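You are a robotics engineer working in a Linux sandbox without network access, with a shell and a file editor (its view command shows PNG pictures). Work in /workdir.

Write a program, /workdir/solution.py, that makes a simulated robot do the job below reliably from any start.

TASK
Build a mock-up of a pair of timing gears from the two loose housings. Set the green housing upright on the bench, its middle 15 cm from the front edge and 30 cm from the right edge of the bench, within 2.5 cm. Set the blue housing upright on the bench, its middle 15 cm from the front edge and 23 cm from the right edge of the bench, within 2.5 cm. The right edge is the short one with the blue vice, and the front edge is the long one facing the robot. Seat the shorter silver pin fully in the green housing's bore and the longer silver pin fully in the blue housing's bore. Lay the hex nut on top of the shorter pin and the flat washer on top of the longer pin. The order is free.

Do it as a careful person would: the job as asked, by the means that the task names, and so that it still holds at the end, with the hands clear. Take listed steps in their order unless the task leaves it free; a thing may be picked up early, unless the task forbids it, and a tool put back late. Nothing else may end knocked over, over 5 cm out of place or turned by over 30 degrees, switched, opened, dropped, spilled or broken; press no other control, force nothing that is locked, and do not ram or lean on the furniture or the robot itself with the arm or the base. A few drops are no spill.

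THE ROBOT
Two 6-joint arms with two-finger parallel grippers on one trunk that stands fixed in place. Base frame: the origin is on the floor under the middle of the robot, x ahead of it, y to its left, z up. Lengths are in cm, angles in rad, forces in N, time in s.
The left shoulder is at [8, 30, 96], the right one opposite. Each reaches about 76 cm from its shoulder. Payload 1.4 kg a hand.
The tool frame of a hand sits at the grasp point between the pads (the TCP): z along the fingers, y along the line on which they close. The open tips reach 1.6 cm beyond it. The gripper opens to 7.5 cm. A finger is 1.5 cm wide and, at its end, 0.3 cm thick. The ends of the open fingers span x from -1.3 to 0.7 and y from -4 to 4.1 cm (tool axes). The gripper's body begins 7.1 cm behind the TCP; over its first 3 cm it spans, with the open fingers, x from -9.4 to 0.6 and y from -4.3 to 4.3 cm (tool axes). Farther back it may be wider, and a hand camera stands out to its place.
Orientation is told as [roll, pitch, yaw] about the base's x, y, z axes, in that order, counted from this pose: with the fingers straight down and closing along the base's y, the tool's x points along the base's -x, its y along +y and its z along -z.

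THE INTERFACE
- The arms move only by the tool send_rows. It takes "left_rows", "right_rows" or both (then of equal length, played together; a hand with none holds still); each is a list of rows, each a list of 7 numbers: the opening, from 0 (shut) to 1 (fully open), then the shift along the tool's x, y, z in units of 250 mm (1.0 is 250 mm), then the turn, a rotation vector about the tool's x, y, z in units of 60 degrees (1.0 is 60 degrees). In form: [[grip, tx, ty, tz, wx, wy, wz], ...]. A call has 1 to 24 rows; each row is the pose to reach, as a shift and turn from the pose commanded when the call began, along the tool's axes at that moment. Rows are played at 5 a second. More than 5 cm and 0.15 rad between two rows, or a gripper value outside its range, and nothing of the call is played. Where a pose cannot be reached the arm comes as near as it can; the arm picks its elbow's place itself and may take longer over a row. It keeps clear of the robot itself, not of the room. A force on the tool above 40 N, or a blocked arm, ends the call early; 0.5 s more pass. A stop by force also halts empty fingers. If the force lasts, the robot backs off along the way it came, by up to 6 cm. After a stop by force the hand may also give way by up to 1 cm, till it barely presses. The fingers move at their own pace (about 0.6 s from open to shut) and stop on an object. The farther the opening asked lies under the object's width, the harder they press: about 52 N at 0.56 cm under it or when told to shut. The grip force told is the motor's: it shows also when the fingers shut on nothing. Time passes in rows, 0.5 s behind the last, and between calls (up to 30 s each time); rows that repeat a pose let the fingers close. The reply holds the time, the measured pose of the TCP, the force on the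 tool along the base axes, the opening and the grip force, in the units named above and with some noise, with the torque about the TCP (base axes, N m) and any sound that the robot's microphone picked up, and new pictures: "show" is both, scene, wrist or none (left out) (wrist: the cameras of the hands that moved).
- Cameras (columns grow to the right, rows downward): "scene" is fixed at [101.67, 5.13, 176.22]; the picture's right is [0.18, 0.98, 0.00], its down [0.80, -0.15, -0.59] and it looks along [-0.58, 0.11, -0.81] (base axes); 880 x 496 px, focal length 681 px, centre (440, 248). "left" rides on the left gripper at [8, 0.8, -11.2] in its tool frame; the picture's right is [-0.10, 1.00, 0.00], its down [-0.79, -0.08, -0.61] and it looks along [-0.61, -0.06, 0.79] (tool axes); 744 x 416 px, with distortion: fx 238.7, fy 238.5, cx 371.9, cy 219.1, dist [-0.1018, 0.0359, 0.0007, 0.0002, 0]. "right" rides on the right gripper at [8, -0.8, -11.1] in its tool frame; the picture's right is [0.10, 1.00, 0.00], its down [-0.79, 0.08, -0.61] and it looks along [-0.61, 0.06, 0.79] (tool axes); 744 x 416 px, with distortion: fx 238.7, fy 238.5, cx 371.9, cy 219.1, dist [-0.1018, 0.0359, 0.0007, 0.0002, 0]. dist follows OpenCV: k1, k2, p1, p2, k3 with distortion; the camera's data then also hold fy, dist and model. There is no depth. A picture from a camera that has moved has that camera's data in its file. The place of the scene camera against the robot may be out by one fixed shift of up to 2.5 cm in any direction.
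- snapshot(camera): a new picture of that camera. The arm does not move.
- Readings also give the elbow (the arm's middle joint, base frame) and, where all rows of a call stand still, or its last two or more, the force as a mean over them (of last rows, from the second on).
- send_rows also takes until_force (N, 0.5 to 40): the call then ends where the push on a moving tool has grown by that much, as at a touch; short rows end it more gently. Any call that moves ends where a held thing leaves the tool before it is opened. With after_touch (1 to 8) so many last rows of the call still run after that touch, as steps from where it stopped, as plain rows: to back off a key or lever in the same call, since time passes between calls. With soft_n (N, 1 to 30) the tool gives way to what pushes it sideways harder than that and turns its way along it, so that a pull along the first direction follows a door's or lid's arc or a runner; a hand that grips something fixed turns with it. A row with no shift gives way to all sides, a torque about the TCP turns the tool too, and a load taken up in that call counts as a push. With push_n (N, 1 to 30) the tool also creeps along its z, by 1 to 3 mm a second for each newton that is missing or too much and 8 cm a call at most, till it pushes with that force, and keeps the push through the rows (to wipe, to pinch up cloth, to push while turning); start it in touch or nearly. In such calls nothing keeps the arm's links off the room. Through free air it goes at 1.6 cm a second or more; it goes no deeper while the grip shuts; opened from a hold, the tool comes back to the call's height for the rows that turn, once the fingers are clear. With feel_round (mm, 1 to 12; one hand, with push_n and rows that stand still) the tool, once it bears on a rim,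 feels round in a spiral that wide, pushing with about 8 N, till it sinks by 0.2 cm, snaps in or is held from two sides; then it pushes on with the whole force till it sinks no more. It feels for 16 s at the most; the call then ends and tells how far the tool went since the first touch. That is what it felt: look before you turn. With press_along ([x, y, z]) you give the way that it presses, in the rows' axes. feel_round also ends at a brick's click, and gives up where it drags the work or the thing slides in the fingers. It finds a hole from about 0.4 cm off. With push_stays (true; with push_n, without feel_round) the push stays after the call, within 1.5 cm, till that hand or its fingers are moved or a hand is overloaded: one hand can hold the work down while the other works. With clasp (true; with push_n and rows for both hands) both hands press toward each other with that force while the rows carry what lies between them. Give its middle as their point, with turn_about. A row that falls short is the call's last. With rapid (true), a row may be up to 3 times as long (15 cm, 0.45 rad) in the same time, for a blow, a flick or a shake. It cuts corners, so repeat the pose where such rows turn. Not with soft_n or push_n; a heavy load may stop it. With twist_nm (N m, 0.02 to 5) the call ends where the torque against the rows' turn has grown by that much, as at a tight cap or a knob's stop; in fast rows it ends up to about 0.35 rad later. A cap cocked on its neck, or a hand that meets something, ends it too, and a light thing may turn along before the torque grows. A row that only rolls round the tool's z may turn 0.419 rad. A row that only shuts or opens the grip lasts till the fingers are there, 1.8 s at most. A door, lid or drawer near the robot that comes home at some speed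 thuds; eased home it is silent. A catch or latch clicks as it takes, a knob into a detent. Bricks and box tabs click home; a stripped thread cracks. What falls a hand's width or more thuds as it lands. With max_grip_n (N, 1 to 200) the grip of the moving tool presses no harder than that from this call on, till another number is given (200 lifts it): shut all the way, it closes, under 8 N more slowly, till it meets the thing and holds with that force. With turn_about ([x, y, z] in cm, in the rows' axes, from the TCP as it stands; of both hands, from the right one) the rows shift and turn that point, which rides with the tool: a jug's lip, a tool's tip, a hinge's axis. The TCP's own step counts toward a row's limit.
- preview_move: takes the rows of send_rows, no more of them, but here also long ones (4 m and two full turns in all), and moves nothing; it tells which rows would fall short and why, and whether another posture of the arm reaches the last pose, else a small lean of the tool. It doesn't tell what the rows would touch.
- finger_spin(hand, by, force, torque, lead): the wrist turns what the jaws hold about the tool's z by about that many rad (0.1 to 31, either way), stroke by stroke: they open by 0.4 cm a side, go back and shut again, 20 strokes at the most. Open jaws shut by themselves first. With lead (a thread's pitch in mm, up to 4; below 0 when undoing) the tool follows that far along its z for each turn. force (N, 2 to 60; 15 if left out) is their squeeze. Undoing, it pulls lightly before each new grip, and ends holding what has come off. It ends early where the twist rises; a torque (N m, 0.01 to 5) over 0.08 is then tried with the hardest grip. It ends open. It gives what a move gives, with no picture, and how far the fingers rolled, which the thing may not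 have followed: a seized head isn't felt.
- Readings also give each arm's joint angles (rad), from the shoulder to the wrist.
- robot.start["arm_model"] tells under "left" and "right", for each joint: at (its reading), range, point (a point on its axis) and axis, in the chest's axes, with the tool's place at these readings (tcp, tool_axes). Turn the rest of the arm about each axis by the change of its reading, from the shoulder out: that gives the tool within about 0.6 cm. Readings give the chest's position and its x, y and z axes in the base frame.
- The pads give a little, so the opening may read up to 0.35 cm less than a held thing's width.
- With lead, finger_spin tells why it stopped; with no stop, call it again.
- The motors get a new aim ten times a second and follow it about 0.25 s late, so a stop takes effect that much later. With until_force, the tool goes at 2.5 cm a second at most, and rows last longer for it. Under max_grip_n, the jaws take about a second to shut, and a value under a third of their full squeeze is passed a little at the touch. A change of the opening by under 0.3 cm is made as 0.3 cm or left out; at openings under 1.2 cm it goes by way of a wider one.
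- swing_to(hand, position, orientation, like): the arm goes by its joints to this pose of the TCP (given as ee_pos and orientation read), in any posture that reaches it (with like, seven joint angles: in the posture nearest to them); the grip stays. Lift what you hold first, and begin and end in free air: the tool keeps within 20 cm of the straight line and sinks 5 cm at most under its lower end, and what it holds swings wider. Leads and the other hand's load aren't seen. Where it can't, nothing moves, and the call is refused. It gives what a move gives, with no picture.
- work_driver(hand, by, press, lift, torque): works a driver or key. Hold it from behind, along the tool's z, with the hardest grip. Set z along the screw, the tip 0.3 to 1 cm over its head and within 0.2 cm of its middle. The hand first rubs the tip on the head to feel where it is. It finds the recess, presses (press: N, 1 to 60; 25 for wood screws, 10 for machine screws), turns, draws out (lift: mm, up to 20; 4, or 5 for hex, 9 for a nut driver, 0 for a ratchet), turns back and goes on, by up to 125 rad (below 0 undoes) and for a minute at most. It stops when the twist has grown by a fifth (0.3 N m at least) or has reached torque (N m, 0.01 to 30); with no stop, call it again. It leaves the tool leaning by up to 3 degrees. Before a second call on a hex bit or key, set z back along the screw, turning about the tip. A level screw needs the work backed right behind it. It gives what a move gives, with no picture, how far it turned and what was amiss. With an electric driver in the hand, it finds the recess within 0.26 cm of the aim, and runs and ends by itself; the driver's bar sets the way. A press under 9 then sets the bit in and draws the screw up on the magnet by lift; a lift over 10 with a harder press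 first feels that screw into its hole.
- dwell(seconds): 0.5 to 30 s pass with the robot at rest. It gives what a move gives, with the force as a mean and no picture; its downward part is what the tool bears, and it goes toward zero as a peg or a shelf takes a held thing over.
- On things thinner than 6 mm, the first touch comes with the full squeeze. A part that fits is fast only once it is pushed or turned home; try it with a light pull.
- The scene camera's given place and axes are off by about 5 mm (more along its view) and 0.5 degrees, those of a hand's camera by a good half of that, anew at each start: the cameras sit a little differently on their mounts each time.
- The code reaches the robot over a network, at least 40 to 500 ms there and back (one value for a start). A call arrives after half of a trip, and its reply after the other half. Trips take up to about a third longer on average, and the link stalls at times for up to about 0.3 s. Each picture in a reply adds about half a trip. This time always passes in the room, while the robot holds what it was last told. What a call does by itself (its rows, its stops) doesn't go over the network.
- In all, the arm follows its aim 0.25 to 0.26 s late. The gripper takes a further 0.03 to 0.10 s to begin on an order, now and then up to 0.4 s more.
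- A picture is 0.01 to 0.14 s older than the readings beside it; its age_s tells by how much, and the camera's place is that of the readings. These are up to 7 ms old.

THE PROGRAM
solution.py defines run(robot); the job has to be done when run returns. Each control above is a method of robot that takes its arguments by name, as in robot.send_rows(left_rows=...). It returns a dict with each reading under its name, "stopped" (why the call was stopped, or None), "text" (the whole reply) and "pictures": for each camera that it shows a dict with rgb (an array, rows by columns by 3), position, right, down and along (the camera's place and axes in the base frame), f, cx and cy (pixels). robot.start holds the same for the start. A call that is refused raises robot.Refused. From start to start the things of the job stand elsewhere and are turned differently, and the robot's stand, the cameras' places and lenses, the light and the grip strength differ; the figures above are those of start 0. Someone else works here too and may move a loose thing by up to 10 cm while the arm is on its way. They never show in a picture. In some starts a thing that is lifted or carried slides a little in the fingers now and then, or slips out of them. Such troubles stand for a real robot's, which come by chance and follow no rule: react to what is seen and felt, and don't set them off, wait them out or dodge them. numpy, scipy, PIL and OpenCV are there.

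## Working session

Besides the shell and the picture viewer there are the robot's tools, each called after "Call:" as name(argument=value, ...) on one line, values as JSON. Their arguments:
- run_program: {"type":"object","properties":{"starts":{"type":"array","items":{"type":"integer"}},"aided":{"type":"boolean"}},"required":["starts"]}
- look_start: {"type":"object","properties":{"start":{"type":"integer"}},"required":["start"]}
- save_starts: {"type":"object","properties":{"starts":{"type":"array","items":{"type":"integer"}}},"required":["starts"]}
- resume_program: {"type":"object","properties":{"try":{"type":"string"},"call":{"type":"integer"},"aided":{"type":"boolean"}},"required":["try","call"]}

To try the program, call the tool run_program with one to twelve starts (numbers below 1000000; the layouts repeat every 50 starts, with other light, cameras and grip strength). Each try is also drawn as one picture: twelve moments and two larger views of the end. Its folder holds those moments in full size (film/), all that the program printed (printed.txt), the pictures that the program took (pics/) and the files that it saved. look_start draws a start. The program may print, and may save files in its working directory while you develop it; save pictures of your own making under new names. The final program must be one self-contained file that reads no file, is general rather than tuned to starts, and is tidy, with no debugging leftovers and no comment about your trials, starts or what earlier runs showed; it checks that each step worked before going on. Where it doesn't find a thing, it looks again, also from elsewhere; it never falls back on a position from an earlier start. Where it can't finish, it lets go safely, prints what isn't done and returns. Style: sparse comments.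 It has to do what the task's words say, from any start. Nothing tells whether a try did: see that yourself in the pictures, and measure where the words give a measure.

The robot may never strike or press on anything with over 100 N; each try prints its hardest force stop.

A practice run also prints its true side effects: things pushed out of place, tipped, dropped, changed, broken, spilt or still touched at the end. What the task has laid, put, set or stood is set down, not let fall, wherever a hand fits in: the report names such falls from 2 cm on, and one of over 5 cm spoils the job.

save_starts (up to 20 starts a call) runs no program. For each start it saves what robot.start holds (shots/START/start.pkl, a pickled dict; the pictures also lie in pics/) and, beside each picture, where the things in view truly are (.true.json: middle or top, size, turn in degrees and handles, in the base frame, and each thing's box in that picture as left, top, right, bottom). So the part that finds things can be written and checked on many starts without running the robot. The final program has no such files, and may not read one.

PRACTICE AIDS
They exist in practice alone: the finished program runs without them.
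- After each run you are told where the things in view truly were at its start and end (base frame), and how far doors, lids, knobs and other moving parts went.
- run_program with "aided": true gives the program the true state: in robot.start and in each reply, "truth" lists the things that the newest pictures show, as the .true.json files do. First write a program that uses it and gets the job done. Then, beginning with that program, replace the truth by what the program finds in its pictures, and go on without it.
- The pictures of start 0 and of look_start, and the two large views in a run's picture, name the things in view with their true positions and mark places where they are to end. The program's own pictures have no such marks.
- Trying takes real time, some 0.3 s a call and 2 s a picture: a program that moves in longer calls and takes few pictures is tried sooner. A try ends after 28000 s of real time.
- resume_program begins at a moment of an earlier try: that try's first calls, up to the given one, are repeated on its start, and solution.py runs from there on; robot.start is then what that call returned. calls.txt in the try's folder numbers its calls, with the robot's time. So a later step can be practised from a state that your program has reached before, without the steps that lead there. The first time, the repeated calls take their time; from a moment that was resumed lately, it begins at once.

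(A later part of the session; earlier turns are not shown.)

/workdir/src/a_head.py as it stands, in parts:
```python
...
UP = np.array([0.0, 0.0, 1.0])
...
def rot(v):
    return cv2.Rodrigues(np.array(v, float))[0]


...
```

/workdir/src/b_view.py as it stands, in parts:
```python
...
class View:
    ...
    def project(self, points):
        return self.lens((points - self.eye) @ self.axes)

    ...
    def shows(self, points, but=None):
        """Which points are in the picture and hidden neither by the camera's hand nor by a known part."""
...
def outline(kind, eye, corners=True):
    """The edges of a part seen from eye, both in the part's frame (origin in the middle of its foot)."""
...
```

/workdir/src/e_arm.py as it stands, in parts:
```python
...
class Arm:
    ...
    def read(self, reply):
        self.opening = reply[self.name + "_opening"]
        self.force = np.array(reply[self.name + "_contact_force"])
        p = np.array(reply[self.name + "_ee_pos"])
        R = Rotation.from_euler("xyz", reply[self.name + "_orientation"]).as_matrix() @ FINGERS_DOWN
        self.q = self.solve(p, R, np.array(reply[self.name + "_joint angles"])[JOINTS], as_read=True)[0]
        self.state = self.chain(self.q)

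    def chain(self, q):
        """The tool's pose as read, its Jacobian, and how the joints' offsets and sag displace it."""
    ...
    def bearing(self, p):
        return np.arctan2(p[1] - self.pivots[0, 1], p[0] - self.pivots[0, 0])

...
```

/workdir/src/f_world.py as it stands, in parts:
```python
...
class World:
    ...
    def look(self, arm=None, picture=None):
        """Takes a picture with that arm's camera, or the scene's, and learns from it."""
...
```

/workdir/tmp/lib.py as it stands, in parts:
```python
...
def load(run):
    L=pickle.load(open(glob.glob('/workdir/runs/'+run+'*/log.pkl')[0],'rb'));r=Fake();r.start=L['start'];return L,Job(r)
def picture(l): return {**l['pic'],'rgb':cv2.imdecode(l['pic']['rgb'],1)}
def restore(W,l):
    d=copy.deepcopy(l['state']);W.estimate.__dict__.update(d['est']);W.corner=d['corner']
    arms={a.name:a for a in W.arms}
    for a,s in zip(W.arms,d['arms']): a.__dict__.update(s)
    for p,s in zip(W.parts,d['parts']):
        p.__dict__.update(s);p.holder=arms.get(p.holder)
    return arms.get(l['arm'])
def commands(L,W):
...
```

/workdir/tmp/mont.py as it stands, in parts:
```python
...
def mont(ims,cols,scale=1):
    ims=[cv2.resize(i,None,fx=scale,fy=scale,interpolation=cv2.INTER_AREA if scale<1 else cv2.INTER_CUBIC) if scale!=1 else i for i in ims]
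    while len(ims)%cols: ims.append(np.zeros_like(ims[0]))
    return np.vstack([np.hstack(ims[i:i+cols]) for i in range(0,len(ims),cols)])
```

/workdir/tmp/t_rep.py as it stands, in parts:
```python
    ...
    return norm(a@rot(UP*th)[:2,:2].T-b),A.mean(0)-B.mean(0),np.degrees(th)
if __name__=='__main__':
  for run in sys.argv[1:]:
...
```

```bash
cd /workdir; sed -n '9,$p' runs/010_start13/out.txt | cut -c1-200
```

```text
12 corner [ 36.24 -30.32] pins [np.float64(-0.5391798037471602), np.float64(0.2923416996592181)]
12 plan long right [30.   25.99 20.1 ] cost 0.41
     L6 r gr 0.94/0.6 lo 0.77/1.1 sh 0.73/0.6 wa 0.81/0.7 jump [-0.   -0.07  0.02]
     L7 r gr 0.81/1.0 lo 0.67/0.7 sh 0.78/0.4 wa 0.90/0.4 jump [ 0.02  0.06 -0.08]
18 above [ 0.18  0.12 -0.03] | T [9.9 9.7] z-0.05 tilt 0
23 at [-0.    0.1   0.17] [-3.4 -1.4  0.2] | T [9.9 9.7] z-0.05 tilt 0
     L8 r gr 0.74/0.4 lo 0.79/0.7 sh 0.76/0.7 wa 0.93/1.1 jump [-0.    0.05 -0.02]
24 at [-0.08  0.13  0.16] | T [9.9 9.7] z-0.05 tilt 0
25 grip 2.38 | T [9.9 9.8] z0.05 tilt 0
     L9 r gr 0.73/0.8 bl 0.80/1.3 lo 0.83/0.4 sh 0.74/0.1 nu 0.77/1.2 wa 0.87/1.3 jump [-0.24  0.01 -0.05]
31 spiral (0, 0) hover [-0.08  0.01  0.33] 4 | T [-0.1 -0.1] z2.65 tilt 0
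32    down [ 0.06  0.08 -0.53] [ 3.6  1.4 -0.7] | T [0. 0.] z1.75 tilt 1
33    home [ 0.28  0.17 -1.76] [4.1 0.7 0.8] | T [-0.1 -0.1] z0.55 tilt 3
     L10 r gr 0.73/0.6 bl 0.79/1.6 lo 0.83/0.7 sh 0.74/0.2 nu 0.78/1.5 wa 0.85/0.8 jump [-0.08  0.02  0.05]
39 spiral (0.2, 0) hover [ 0.12 -0.01  0.29] 3 | T [ 0.  -0.2] z2.55 tilt 1
40    down [ 0.7  -0.04  0.03] [ 1.3 -0.2  0.9] | T [0.4 0. ] z2.35 tilt 3
42    searched [1.06 0.08 0.04] [2.5 0.1 2.7] | T [0.6 0.2] z2.35 tilt 3
     L11 r gr 0.73/0.4 bl 0.80/1.1 lo 0.87/0.8 sh 0.72/1.2 nu 0.80/0.6 wa 0.86/0.8 jump [-0.03 -0.08 -0.02]
47 spiral (-0.2, 0) hover [-0.28  0.02  0.37] 2 | T [-0.4 -0.1] z2.65 tilt 2
48    down [ 0.01 -0.05  0.02] [ 0.6 -0.6  0.1] | T [-0.2 -0.1] z2.35 tilt 3
50    searched [ 0.01 -0.05 -0.25] [ 2.9 -0.2  0.1] | T [-0.1  0. ] z2.05 tilt 3
     L12 r gr 0.74/0.6 bl 0.85/1.2 lo 0.84/1.0 sh 0.76/1.1 nu 0.80/0.6 wa 0.88/0.9 jump [-0.05 -0.04  0.03]
58 spiral (0, 0.2) hover [-0.03  0.3   0.23] 5 | T [-0.3  0.3] z2.55 tilt 2
59    down [0.13 0.21 0.14] [-0.9  0.2  0.4] | T [-0.1  0.2] z2.45 tilt 2
61    searched [0.53 0.05 0.  ] [2.3 0.6 1.2] | T [0.3 0.1] z2.25 tilt 2
     L13 r gr 0.73/0.0 bl 0.86/0.5 lo 0.84/1.0 sh 0.74/0.7 nu 0.78/0.1 wa 0.88/1.3 jump [-0.08  0.02  0.05]
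69 spiral (-0.2, -0.2) hover [-0.15 -0.19  0.33] 5 | T [-0.1 -0.4] z2.55 tilt 2
70    down [ 0.02 -0.27  0.11] [1.6 0.7 1.5] | T [ 0.  -0.3] z2.45 tilt 3
72    searched [ 0.5  -0.26  0.04] [2.3 1.2 0.9] | T [ 0.3 -0.2] z2.35 tilt 3
     L14 r gr 0.73/0.2 bl 0.79/0.3 lo 0.87/0.8 sh 0.69/0.3 nu 0.81/0.7 wa 0.85/0.2 jump [ 0.02 -0.09 -0.01]
80 spiral (0.25, -0.2) hover [ 0.33 -0.2   0.44] 5 | T [0.2 0.1] z2.75 tilt 3
81    down [ 0.35 -0.13 -0.03] [-2.5 -0.6  1.4] | T [0.2 0.1] z2.25 tilt 2
83    searched [ 1.06 -0.2   0.01] [2.2 1.5 2.1] | T [0.4 0.1] z2.35 tilt 3
     L15 r gr 0.73/0.2 bl 0.82/1.1 lo 0.86/0.8 sh 0.75/0.7 nu 0.82/0.8 wa 0.86/0.0 jump [ 0.02 -0.05 -0.07]
89 lean (0, 0) hover [ 0.38 -0.01  0.58] 2 | T [-0.7  0. ] z2.85 tilt 13
90    dip [ 0.43 -0.    0.43] | T [-0.6  0.1] z2.75 tilt 13
91    swept [0.45 0.03 0.25] | T [-0.8  0. ] z2.55 tilt 14
92    upright [ 0.16  0.07 -0.03] | T [-0.6  0.2] z2.35 tilt 4
     L16 r gr 0.73/0.7 bl 0.86/1.0 lo 0.83/1.0 sh 0.76/0.7 nu 0.78/0.7 wa 0.86/0.1 jump [-0.02  0.03  0.07]
98 lean (0.2, 0) hover [0.5  0.01 0.53] 2 | T [-0.1  0.1] z2.75 tilt 11
99    dip [ 0.69 -0.01  0.29] | T [0.  0.1] z2.45 tilt 12
100    swept [0.58 0.05 0.07] | T [-0.2 -0.1] z2.25 tilt 13
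101    upright [-0.46 -0.09 -0.94] | T [-0.1  0. ] z1.45 tilt 2
102    home [-0.29 -0.12 -2.18] [-0.1  0.5  1.3] | T [0. 0.] z0.15 tilt 2
     L17 r gr 0.74/0.5 bl 0.85/1.8 lo 0.85/1.0 sh 0.75/1.1 nu 0.81/0.9 wa 0.84/0.1 jump [-0.   -0.03  0.01]
107 lean (-0.2, 0) hover [ 0.13 -0.01  0.43] 1 | T [-0.5 -0.2] z2.65 tilt 11
108    dip [ 0.15 -0.08  0.07] | T [-0.5 -0.2] z2.25 tilt 12
109    swept [-0.53 -0.   -0.47] | T [-0.5 -0.2] z1.75 tilt 12
110    upright [-0.18  0.08 -0.43] | T [-0.1  0. ] z1.95 tilt 3
111    home [-0.12 -0.02 -2.26] [-6.5 -1.8 -1.1] | T [-0.1  0. ] z0.05 tilt 2
     L18 r gr 0.73/0.5 bl 0.83/0.5 lo 0.84/0.8 sh 0.76/0.3 nu 0.79/0.7 wa 0.86/1.3 jump [-0.04 -0.04  0.01]
119 lean (0, 0.2) hover [0.39 0.23 0.59] 4 | T [-0.3  0.2] z2.75 tilt 12
120    dip [0.34 0.23 0.46] | T [-0.4  0.1] z2.75 tilt 12
121    swept [0.28 0.17 0.21] | T [-0.4  0.1] z2.45 tilt 12
122    upright [-0.73  0.24 -1.22] | T [ 0.  -0.1] z1.05 tilt 2
123    home [-0.6   0.21 -2.18] [-0.1  0.3  2.1] | T [ 0.  -0.1] z0.15 tilt 1
     L19 r gr 0.75/0.5 bl 0.88/2.2 lo 0.85/0.8 sh 0.76/0.7 nu 0.76/1.1 wa 0.87/0.8 jump [-0.04  0.06  0.08]
129 lean (-0.2, -0.2) hover [ 0.11 -0.19  0.52] 2 | T [-0.4 -0.2] z2.65 tilt 12
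130    dip [ 0.16 -0.3   0.31] | T [-0.3 -0.3] z2.45 tilt 12
131    swept [-0.32 -0.22 -0.24] | T [-0.6 -0.2] z1.95 tilt 12
132    upright [-0.37 -0.34 -0.77] | T [-0.1  0. ] z1.55 tilt 3
133    home [-0.24 -0.3  -2.24] [-3.1 -0.9  1.2] | T [0. 0.] z0.05 tilt 2
     L20 r gr 0.76/0.5 bl 0.84/1.2 lo 0.83/1.0 sh 0.70/0.4 nu 0.81/0.8 wa 0.87/0.4 jump [ 0.02 -0.06 -0.  ]
139 lean (0.25, -0.2) hover [ 0.58 -0.22  0.56] 2 | T [0. 0.] z2.75 tilt 11
140    dip [ 0.72 -0.13  0.32] | T [0.1 0.1] z2.55 tilt 12
141    swept [ 0.43 -0.19 -0.05] | T [-0.3 -0.2] z2.15 tilt 13
142    upright [-0.33 -0.25 -0.85] | T [-0.1  0. ] z1.45 tilt 2
143    home [-0.05 -0.23 -2.17] [0.7 0.6 2.9] | T [0. 0.] z0.15 tilt 2
     L21 r gr 0.75/0.5 bl 0.84/0.5 lo 0.84/1.0 sh 0.69/0.4 nu 0.79/0.9 wa 0.87/0.7 jump [-0.01 -0.05 -0.02]
151 feel (0, 0) hover [-0.22  0.05  0.2 ] 5 | T [-0.3  0. ] z2.45 tilt 2
152    down [-0.05 -0.02 -0.01] [-3.3 -0.3  0.6] | T [-0.2  0. ] z2.35 tilt 2
   !! stopped call 153: stopped in row 4 (right hand): it sank and bears again, or is held from two sides; the commanded pose is now the measured one
153     stopped in row 4 (right hand): it sank and bears again, or is held from two sides; the commanded pose is now the measured one ['time: 311.6', 'the right tool went since the first touch: [-0.75
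153    searched [ 0.53 -0.41 -1.16] [-0.3  0.8  1.1] | T [-0.3 -0.2] z1.15 tilt 9
154    home [ 0.34 -0.56 -2.34] [-3.8 -1.   2.2] | T [0. 0.] z0.05 tilt 2
     L22 r gr 0.73/0.5 bl 0.84/1.3 lo 0.74/0.8 sh 0.72/0.6 nu 0.78/0.9 wa 0.85/0.5 jump [ 0.03 -0.04  0.01]
160 feel (0.2, 0) hover [ 0.21 -0.04  0.34] 3 | T [0.  0.2] z2.65 tilt 2
161    down [0.31 0.03 0.01] [0.3 0.8 0.9] | T [0.  0.2] z2.35 tilt 3
   !! stopped call 162: stopped in row 4 (right hand): it sank and bears again, or is held from two sides; the commanded pose is now the measured one
162     stopped in row 4 (right hand): it sank and bears again, or is held from two sides; the commanded pose is now the measured one ['time: 342.1', 'the right tool went since the first touch: [-0.7,
162    searched [ 0.98 -0.07 -0.83] [0.2 0.9 0.2] | T [-0.5 -0.3] z1.45 tilt 12
163    home [ 0.77 -0.32 -2.33] [-3.7 -2.   1.3] | T [-0.1  0. ] z0.05 tilt 3
     L23 r gr 0.73/0.4 bl 0.84/0.7 lo 0.87/0.9 sh 0.69/0.6 nu 0.78/1.1 wa 0.85/0.6 jump [ 0.02 -0.03 -0.08]
169 feel (-0.2, 0) hover [-0.23  0.01  0.34] 3 | T [-0.5  0. ] z2.75 tilt 2
170    down [ 0.03  0.02 -0.02] [1.3 0.1 0.6] | T [-0.3  0.1] z2.35 tilt 3
   !! stopped call 171: stopped in row 4 (right hand): it sank and bears again, or is held from two sides; the commanded pose is now the measured one
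171     stopped in row 4 (right hand): it sank and bears again, or is held from two sides; the commanded pose is now the measured one ['time: 369.4', 'the right tool went since the first touch: [-0.74
171    searched [ 0.47 -0.14 -1.14] [-0.1 -0.4  0.5] | T [-0.4 -0.1] z1.25 tilt 10
172    home [ 0.33 -0.14 -2.36] [-7.  -1.8  0.8] | T [0. 0.] z0.05 tilt 3
     L24 r gr 0.73/0.4 bl 0.82/0.3 lo 0.86/0.9 sh 0.69/0.6 nu 0.76/0.5 wa 0.85/0.6 jump [-0.02 -0.07  0.01]
178 feel (0, 0.2) hover [0.15 0.22 0.42] 3 | T [-0.1  0.2] z2.75 tilt 3
179    down [ 0.08  0.2  -0.01] [-2.3 -0.9  0.5] | T [-0.1  0.2] z2.35 tilt 3
   !! stopped call 180: stopped in row 4 (right hand): it sank and bears again, or is held from two sides; the commanded pose is now the measured one
180     stopped in row 4 (right hand): it sank and bears again, or is held from two sides; the commanded pose is now the measured one ['time: 391.0', 'the right tool went since the first touch: [-1.38
180    searched [-0.48  0.11 -1.71] [-0.2  0.7  1.1] | T [-0.2  0. ] z0.55 tilt 6
181    home [-0.54  0.17 -2.31] [-5.1 -2.4  0.9] | T [0. 0.] z0.05 tilt 2
     L25 r gr 0.74/0.5 bl 0.89/1.7 lo 0.83/0.1 sh 0.77/0.7 nu 0.78/0.6 wa 0.84/0.6 jump [-0.02 -0.02  0.06]
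189 feel (-0.2, -0.2) hover [-0.37 -0.18  0.26] 5 | T [-0.4 -0.2] z2.55 tilt 1
190    down [ 0.21 -0.28 -0.  ] [-0.5  0.   1.6] | T [ 0.1 -0.1] z2.35 tilt 2
   !! stopped call 191: stopped in row 4 (right hand): it sank and bears again, or is held from two sides; the commanded pose is now the measured one
191     stopped in row 4 (right hand): it sank and bears again, or is held from two sides; the commanded pose is now the measured one ['time: 419.1', 'the right tool went since the first touch: [-0.9,
191    searched [ 0.27 -0.47 -1.19] [-1.   1.1  1. ] | T [-0.3 -0.1] z1.05 tilt 9
192    home [ 0.22 -0.47 -2.3 ] [-3.8 -2.7  1.3] | T [-0.1  0. ] z0.05 tilt 3
     L26 r gr 0.73/0.3 bl 0.84/1.5 lo 0.86/1.1 sh 0.70/0.6 nu 0.75/1.3 wa 0.85/0.6 jump [ 0.01 -0.03  0.  ]
199 feel (0.25, -0.2) hover [ 0.35 -0.21  0.39] 4 | T [0.2 0. ] z2.75 tilt 3
200    down [ 0.53 -0.24 -0.08] [-4.5 -1.4  2.4] | T [0.2 0. ] z2.25 tilt 3
   !! stopped call 201: stopped in row 4 (right hand): it sank and bears again, or is held from two sides; the commanded pose is now the measured one
201     stopped in row 4 (right hand): it sank and bears again, or is held from two sides; the commanded pose is now the measured one ['time: 445.9', 'the right tool went since the first touch: [-1.58
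201    searched [-0.26 -0.18 -1.71] [-0.2  0.4  0.2] | T [-0.2 -0.1] z0.65 tilt 7
202    home [-0.42 -0.08 -2.32] [-4.7 -2.   2. ] | T [ 0.  -0.1] z0.05 tilt 2
```

```bash
cd /workdir; python3 - <<'E'
exec(open('tmp/lib.py').read())
L,W=load('010');C=commands(L,W);prev={};a=W.arms[0]
for c in C:
    if c['arm']=='right' and 'right' in prev and (18<=c['i']<24 or 52<c['i']<60 or 63<c['i']<71 or 74<c['i']<82 or 86<c['i']<93 or 146<c['i']<153):
        p0=a.chain(c['q0'])[0];B=rot(UP*a.bearing(p0))
        print(c['i'],len(c['Q']),'dc',np.degrees(c['Q'][-1]-prev[c['arm']])[:4],'dq',np.degrees(c['q']-c['q0'])[:4],'lag',np.degrees(c['Q'][-1]-c['q'])[:4],'want',(a.chain(c['Q'][-1])[0]-a.chain(prev['right'])[0])@B,'got',(a.chain(c['q'])[0]-p0)@B)
    prev[c['arm']]=c['Q'][-1]
print(a.chain(c['q'])[2][3:].T@B*np.pi/180)
E
```

```text
18 8 dc [-0.04  0.48  2.65 -3.23] dq [ 0.08  0.85  2.16 -3.41] lag [ 0.01  0.4   0.57 -0.54] want [ 0.1   0.07 -1.54] got [ 0.35  0.11 -1.57]
19 4 dc [-0.1  -0.01  0.68 -0.19] dq [-0.04 -0.1   0.85 -0.61] lag [-0.05  0.5   0.4  -0.11] want [-0.22 -0.03 -0.37] got [-0.1   0.13 -0.31]
20 3 dc [-0.06 -0.01  0.06  0.21] dq [-0.11  0.05  0.26  0.12] lag [ 0.01  0.44  0.2  -0.02] want [-0.11 -0.15 -0.06] got [-0.17 -0.19 -0.22]
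21 3 dc [ 0.07 -0.01 -0.27  0.14] dq [ 0.   -0.01  0.04 -0.03] lag [ 0.08  0.44 -0.11  0.15] want [0.06 0.04 0.15] got [-0.    0.01 -0.01]
22 3 dc [ 0.07 -0.01 -0.29  0.14] dq [ 0.04 -0.14  0.21 -0.18] lag [ 0.11  0.57 -0.6   0.47] want [0.07 0.03 0.16] got [0.   0.03 0.04]
23 2 dc [ 0.04  0.   -0.22  0.08] dq [ 0.11  0.23 -1.07  0.78] lag [ 0.04  0.34  0.25 -0.23] want [0.07 0.   0.12] got [0.11 0.1  0.29]
54 7 dc [ 0.24  0.05  1.94 -2.13] dq [ 0.15 -0.07  1.57 -1.86] lag [ 0.2  -0.21  0.03 -0.84] want [-0.21  0.22 -0.81] got [-0.1   0.13 -0.55]
55 3 dc [ 0.1   0.04  0.55 -0.5 ] dq [ 0.04  0.01  0.46 -0.53] lag [ 0.26 -0.18  0.11 -0.81] want [-0.1   0.09 -0.26] got [-0.04  0.03 -0.19]
56 2 dc [0.06 0.03 0.08 0.04] dq [ 0.13  0.02  0.38 -0.35] lag [ 0.18 -0.17 -0.19 -0.42] want [-0.06  0.06 -0.07] got [-0.07  0.09 -0.18]
57 2 dc [-0.08  0.02 -0.33  0.42] dq [-0.12 -0.   -0.03  0.06] lag [ 0.22 -0.16 -0.49 -0.05] want [ 0.01 -0.03  0.11] got [-0.01  0.04  0.01]
58 2 dc [ 0.03  0.02 -0.31  0.38] dq [ 0.06  0.05 -0.06  0.14] lag [ 0.19 -0.19 -0.73  0.19] want [ 0.02 -0.07  0.1 ] got [-0.02  0.02 -0.02]
59 7 dc [-0.03  0.81  0.88 -1.59] dq [ 0.05  0.12  0.18 -0.63] lag [ 0.11  0.51 -0.04 -0.77] want [ 0.05 -0.09 -0.84] got [ 0.13 -0.07 -0.09]
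65 8 dc [-0.55  0.09  2.12 -2.38] dq [-0.23  0.05  1.48 -1.53] lag [-0.34 -0.57  0.7  -1.43] want [-0.21 -0.28 -0.9 ] got [-0.2  -0.11 -0.64]
66 4 dc [-0.32  0.06  0.63 -0.87] dq [-0.23 -0.02  0.91 -1.06] lag [-0.43 -0.49  0.42 -1.24] want [-0.01 -0.16 -0.26] got [-0.08 -0.07 -0.33]
67 2 dc [-0.1   0.05 -0.22  0.14] dq [-0.38  0.03 -0.05  0.08] lag [-0.15 -0.46  0.26 -1.18] want [ 0.06 -0.09  0.07] got [-0.01 -0.23  0.  ]
68 3 dc [ 0.27  0.04 -0.21  0.13] dq [ 0.15 -0.05  0.02 -0.03] lag [-0.03 -0.36  0.03 -1.02] want [0.06 0.14 0.07] got [0.   0.1  0.03]
69 2 dc [ 0.13  0.05 -0.17  0.08] dq [ 0.19 -0.03  0.08 -0.26] lag [-0.09 -0.27 -0.22 -0.68] want [0.05 0.04 0.04] got [0.06 0.06 0.02]
70 8 dc [-0.05  1.07  0.64 -1.19] dq [-0.21  0.12  0.57 -1.16] lag [ 0.07  0.67 -0.15 -0.71] want [-0.   -0.02 -0.94] got [ 0.12 -0.1  -0.22]
76 8 dc [ 0.2   0.41  2.03 -4.01] dq [ 0.41  0.2   0.94 -2.78] lag [ 0.19  0.13  0.15 -1.06] want [ 0.44  0.03 -0.8 ] got [ 0.57  0.11 -0.22]
77 6 dc [-0.22  0.36  0.85 -1.  ] dq [-0.07  0.13  1.11 -1.58] lag [ 0.03  0.36 -0.11 -0.48] want [-0.11 -0.09 -0.59] got [-0.   -0.06 -0.47]
78 3 dc [-0.17  0.31 -0.41  0.75] dq [-0.16  0.46 -0.15  0.41] lag [ 0.01  0.2  -0.36 -0.14] want [-0.1  -0.04 -0.12] got [-0.13  0.02 -0.32]
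79 3 dc [-0.04  0.2  -0.92  1.14] dq [ 0.01  0.01 -0.21  0.61] lag [-0.03  0.4  -1.08  0.4 ] want [ 0.03 -0.07  0.19] got [-0.12 -0.02  0.01]
80 3 dc [-0.05  0.21 -0.72  0.55] dq [-0.07  0.14 -0.77  0.63] lag [-0.02  0.48 -1.03  0.31] want [ 0.16 -0.05  0.17] got [ 0.16 -0.06  0.24]
81 9 dc [-0.01  1.68 -0.27 -0.18] dq [ 0.06  1.23 -0.95  0.7 ] lag [-0.09  0.92 -0.36 -0.57] want [ 0.03 -0.   -1.05] got [ 0.11  0.06 -0.47]
87 10 dc [  0.19  -7.24  14.41 -17.5 ] dq [  0.19  -7.4   14.64 -17.25] lag [ 0.23 -0.95  0.07 -0.96] want [-0.52  0.1   0.  ] got [-0.68  0.07 -0.11]
88 5 dc [-0.01  0.22  1.37 -2.64] dq [ 0.04 -0.    0.93 -1.91] lag [ 0.18 -0.73  0.51 -1.69] want [ 0.16  0.02 -0.4 ] got [ 0.17  0.07 -0.14]
89 4 dc [-0.06  0.21  0.52 -0.87] dq [ 0.01 -0.02  0.95 -1.44] lag [ 0.11 -0.5   0.08 -1.13] want [-0.   -0.05 -0.27] got [-0.02 -0.05 -0.25]
90 5 dc [-0.09  1.26 -0.53  0.34] dq [-0.11  0.26  0.1  -0.37] lag [ 0.13  0.51 -0.55 -0.42] want [ 0.05 -0.01 -0.66] got [ 0.05 -0.02 -0.16]
91 9 dc [-0.01 -0.96  2.22 -1.25] dq [ 0.04 -0.25  1.33 -1.88] lag [ 0.08 -0.2   0.34  0.22] want [-0.7 -0.  -0.4] got [-0.05  0.03 -0.2 ]
92 23 dc [  0.01   8.11 -13.83  17.36] dq [  0.1    6.44 -13.06  16.29] lag [-0.01  1.47 -0.43  1.29] want [ 0.35 -0.03 -1.09] got [ 0.54  0.04 -0.17]
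147 7 dc [-0.04  0.13  1.83 -2.19] dq [ 0.07 -0.    0.75 -1.49] lag [ 0.23 -0.17  0.38 -1.08] want [-0.14 -0.05 -0.79] got [ 0.18  0.06 -0.18]
148 6 dc [-0.11  0.11  1.13 -0.77] dq [-0.05  0.05  1.02 -1.17] lag [ 0.16 -0.11  0.49 -0.68] want [-0.33 -0.11 -0.61] got [-0.1  -0.08 -0.43]
149 4 dc [-0.07  0.09  0.09  0.41] dq [ 0.02 -0.01  0.75 -0.22] lag [ 0.06 -0.01 -0.17 -0.05] want [-0.22 -0.04 -0.19] got [-0.33 -0.   -0.39]
150 3 dc [-0.1   0.09 -0.6   0.56] dq [-0.    0.07 -0.09  0.14] lag [-0.03  0.01 -0.68  0.36] want [ 0.1  -0.04  0.19] got [-0.01 -0.04 -0.02]
151 3 dc [-0.1   0.07 -0.6   0.53] dq [-0.16 -0.08 -0.12  0.47] lag [ 0.03  0.16 -1.16  0.43] want [ 0.12 -0.    0.21] got [-0.11  0.03  0.05]
152 7 dc [ 0.04  1.25  0.25 -1.32] dq [ 0.03  0.7  -0.5   0.05] lag [ 0.04  0.71 -0.4  -0.94] want [ 0.24 -0.03 -0.81] got [ 0.18 -0.05 -0.21]
[[ 0.02  0.73  0.  ]
 [-0.09  0.   -0.69]
 [-0.53  0.02 -0.58]
 [-0.39  0.02 -0.17]
 [-0.01 -0.29 -0.01]
 [ 0.    0.08  0.  ]]
```

```bash
cd /workdir; cat > tmp/show.py <<'E'
# show.py run idx... [crop] : logged looks with the fitted outlines
exec(open('/workdir/tmp/lib.py').read());sys.path.insert(0,'/workdir/tmp');from mont import mont
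def draw(W,v,pic,z=1,box=None,dots=True):
    im=np.ascontiguousarray(pic['rgb'][...,::-1]);x0,y0,x1,y1=box or (0,0,im.shape[1],im.shape[0])
    im=cv2.resize(im[y0:y1,x0:x1],None,fx=z,fy=z,interpolation=cv2.INTER_CUBIC)
    for part,(p,R) in v.solids.items() if dots else []:
        P=(p+outline(part.kind,(v.eye-p)@R,part.turn_known)@R.T)[:,1::2].reshape(-1,3);P=P[v.shows(P,part)]
        for u in (v.project(P)-[x0,y0]+.5)*z-.5: cv2.circle(im,tuple(int(round(k)) for k in u),0 if z<2 else 1,(0,255,255) if part in v.seen else (0,0,255),-1)
    return im
if __name__=='__main__':
    L,W=load(sys.argv[1]);ims=[];opts=[a for a in sys.argv[2:] if not a.isdigit()]
    for i in [int(a) for a in sys.argv[2:] if a.isdigit()]:
        l=L['looks'][i];arm=restore(W,l);pic=picture(l);v=W.look(arm,pic)
        im=draw(W,v,pic,3,(272,90,472,270),'raw' not in opts) if 'crop' in opts else cv2.resize(draw(W,v,pic,dots='raw' not in opts),(744,416))
        if arm: im=np.ascontiguousarray(im[::-1,::-1])
        cv2.putText(im,str(i),(4,16),0,.6,(0,0,255),2);ims.append(im)
    cv2.imwrite('/workdir/tmp/a.png',mont(ims,min(len(ims),3 if 'crop' in opts else 2)))
E
python3 tmp/show.py 010 2 3 4 5
```

```text
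(no output)
```

View /workdir/tmp/a.png

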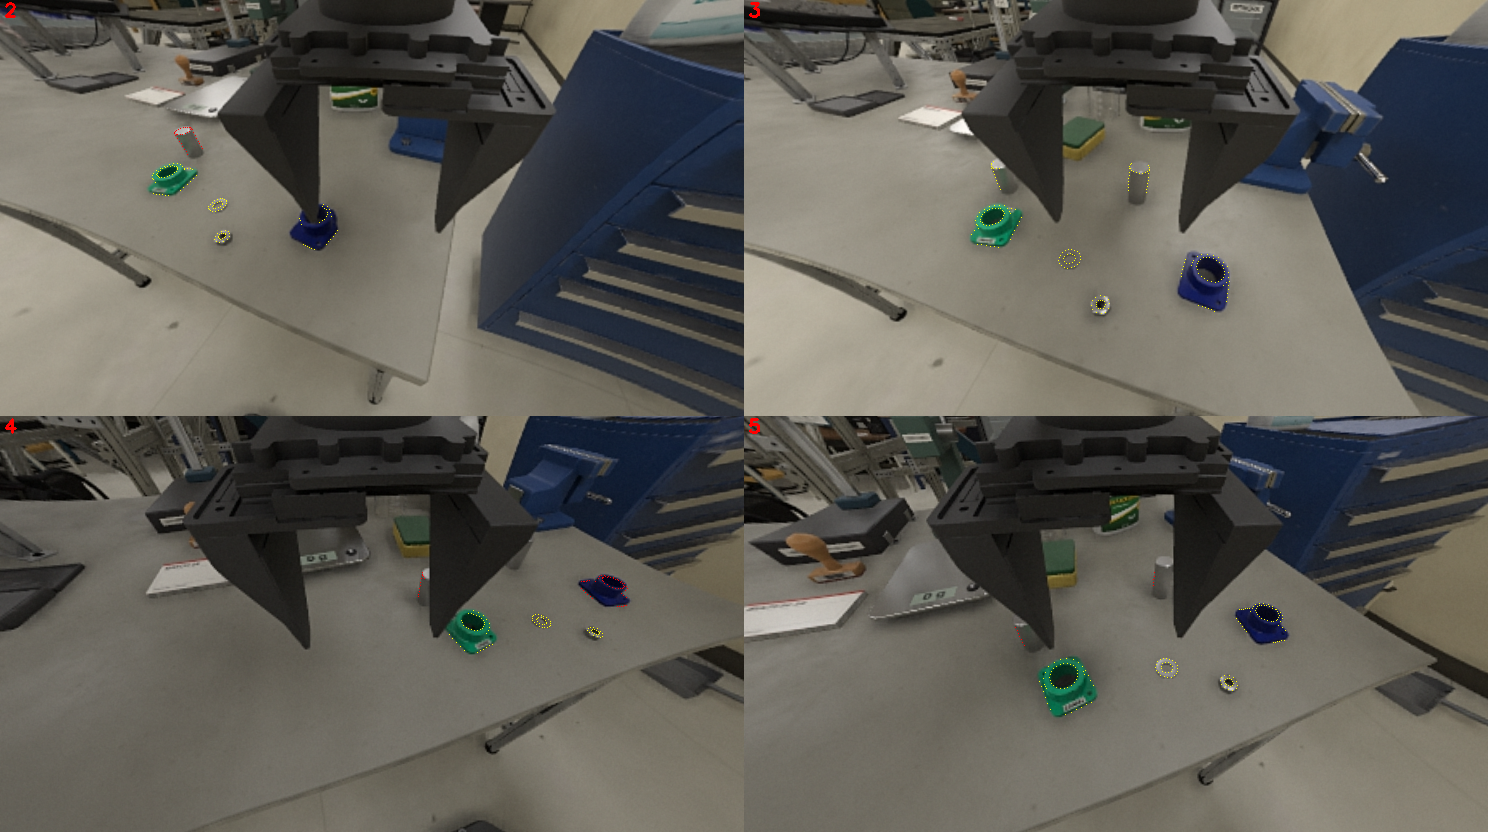

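```bash
cd /workdir; python3 - <<'E'
exec(open('tmp/lib.py').read())
from scipy.optimize import least_squares
L,W=load('010');V=[]
for i in(2,3,5):
    l=L['looks'][i];arm=restore(W,l);V.append(W.look(arm,picture(l)))
up=lambda u,v:np.array([743-u,415-v])
def tri(obs):
    r=least_squares(lambda P:np.concatenate([V[i].project(P)-up(*uv) for i,uv in obs]),[55,-45,90.]);return r.x,r.fun
print('cabinet top corner',tri([(0,(595,33)),(1,(686,37)),(2,(476,8))]))
print('vice top',tri([(1,(562,84)),(2,(436,52))]))
for z in(0,): 
    r=least_squares(lambda P:V[0].project(np.r_[P,z])-up(479,327),[55,-45.]);print('cabinet foot',r.x)
r=least_squares(lambda P:V[0].project(np.r_[P,82])-up(390,155),[65,-25.]);print('vice foot',r.x)
E
```

```text
cabinet top corner (array([110.  , -54.27,  96.98]), array([ -8.01,   4.52,  12.16,  -0.59, -15.39,   1.22]))
vice top (array([123.59, -44.54,  82.55]), array([ 0.24, -2.28,  0.28,  2.77]))
cabinet foot [ 76.07 -58.95]
vice foot [ 65.12 -18.18]
```

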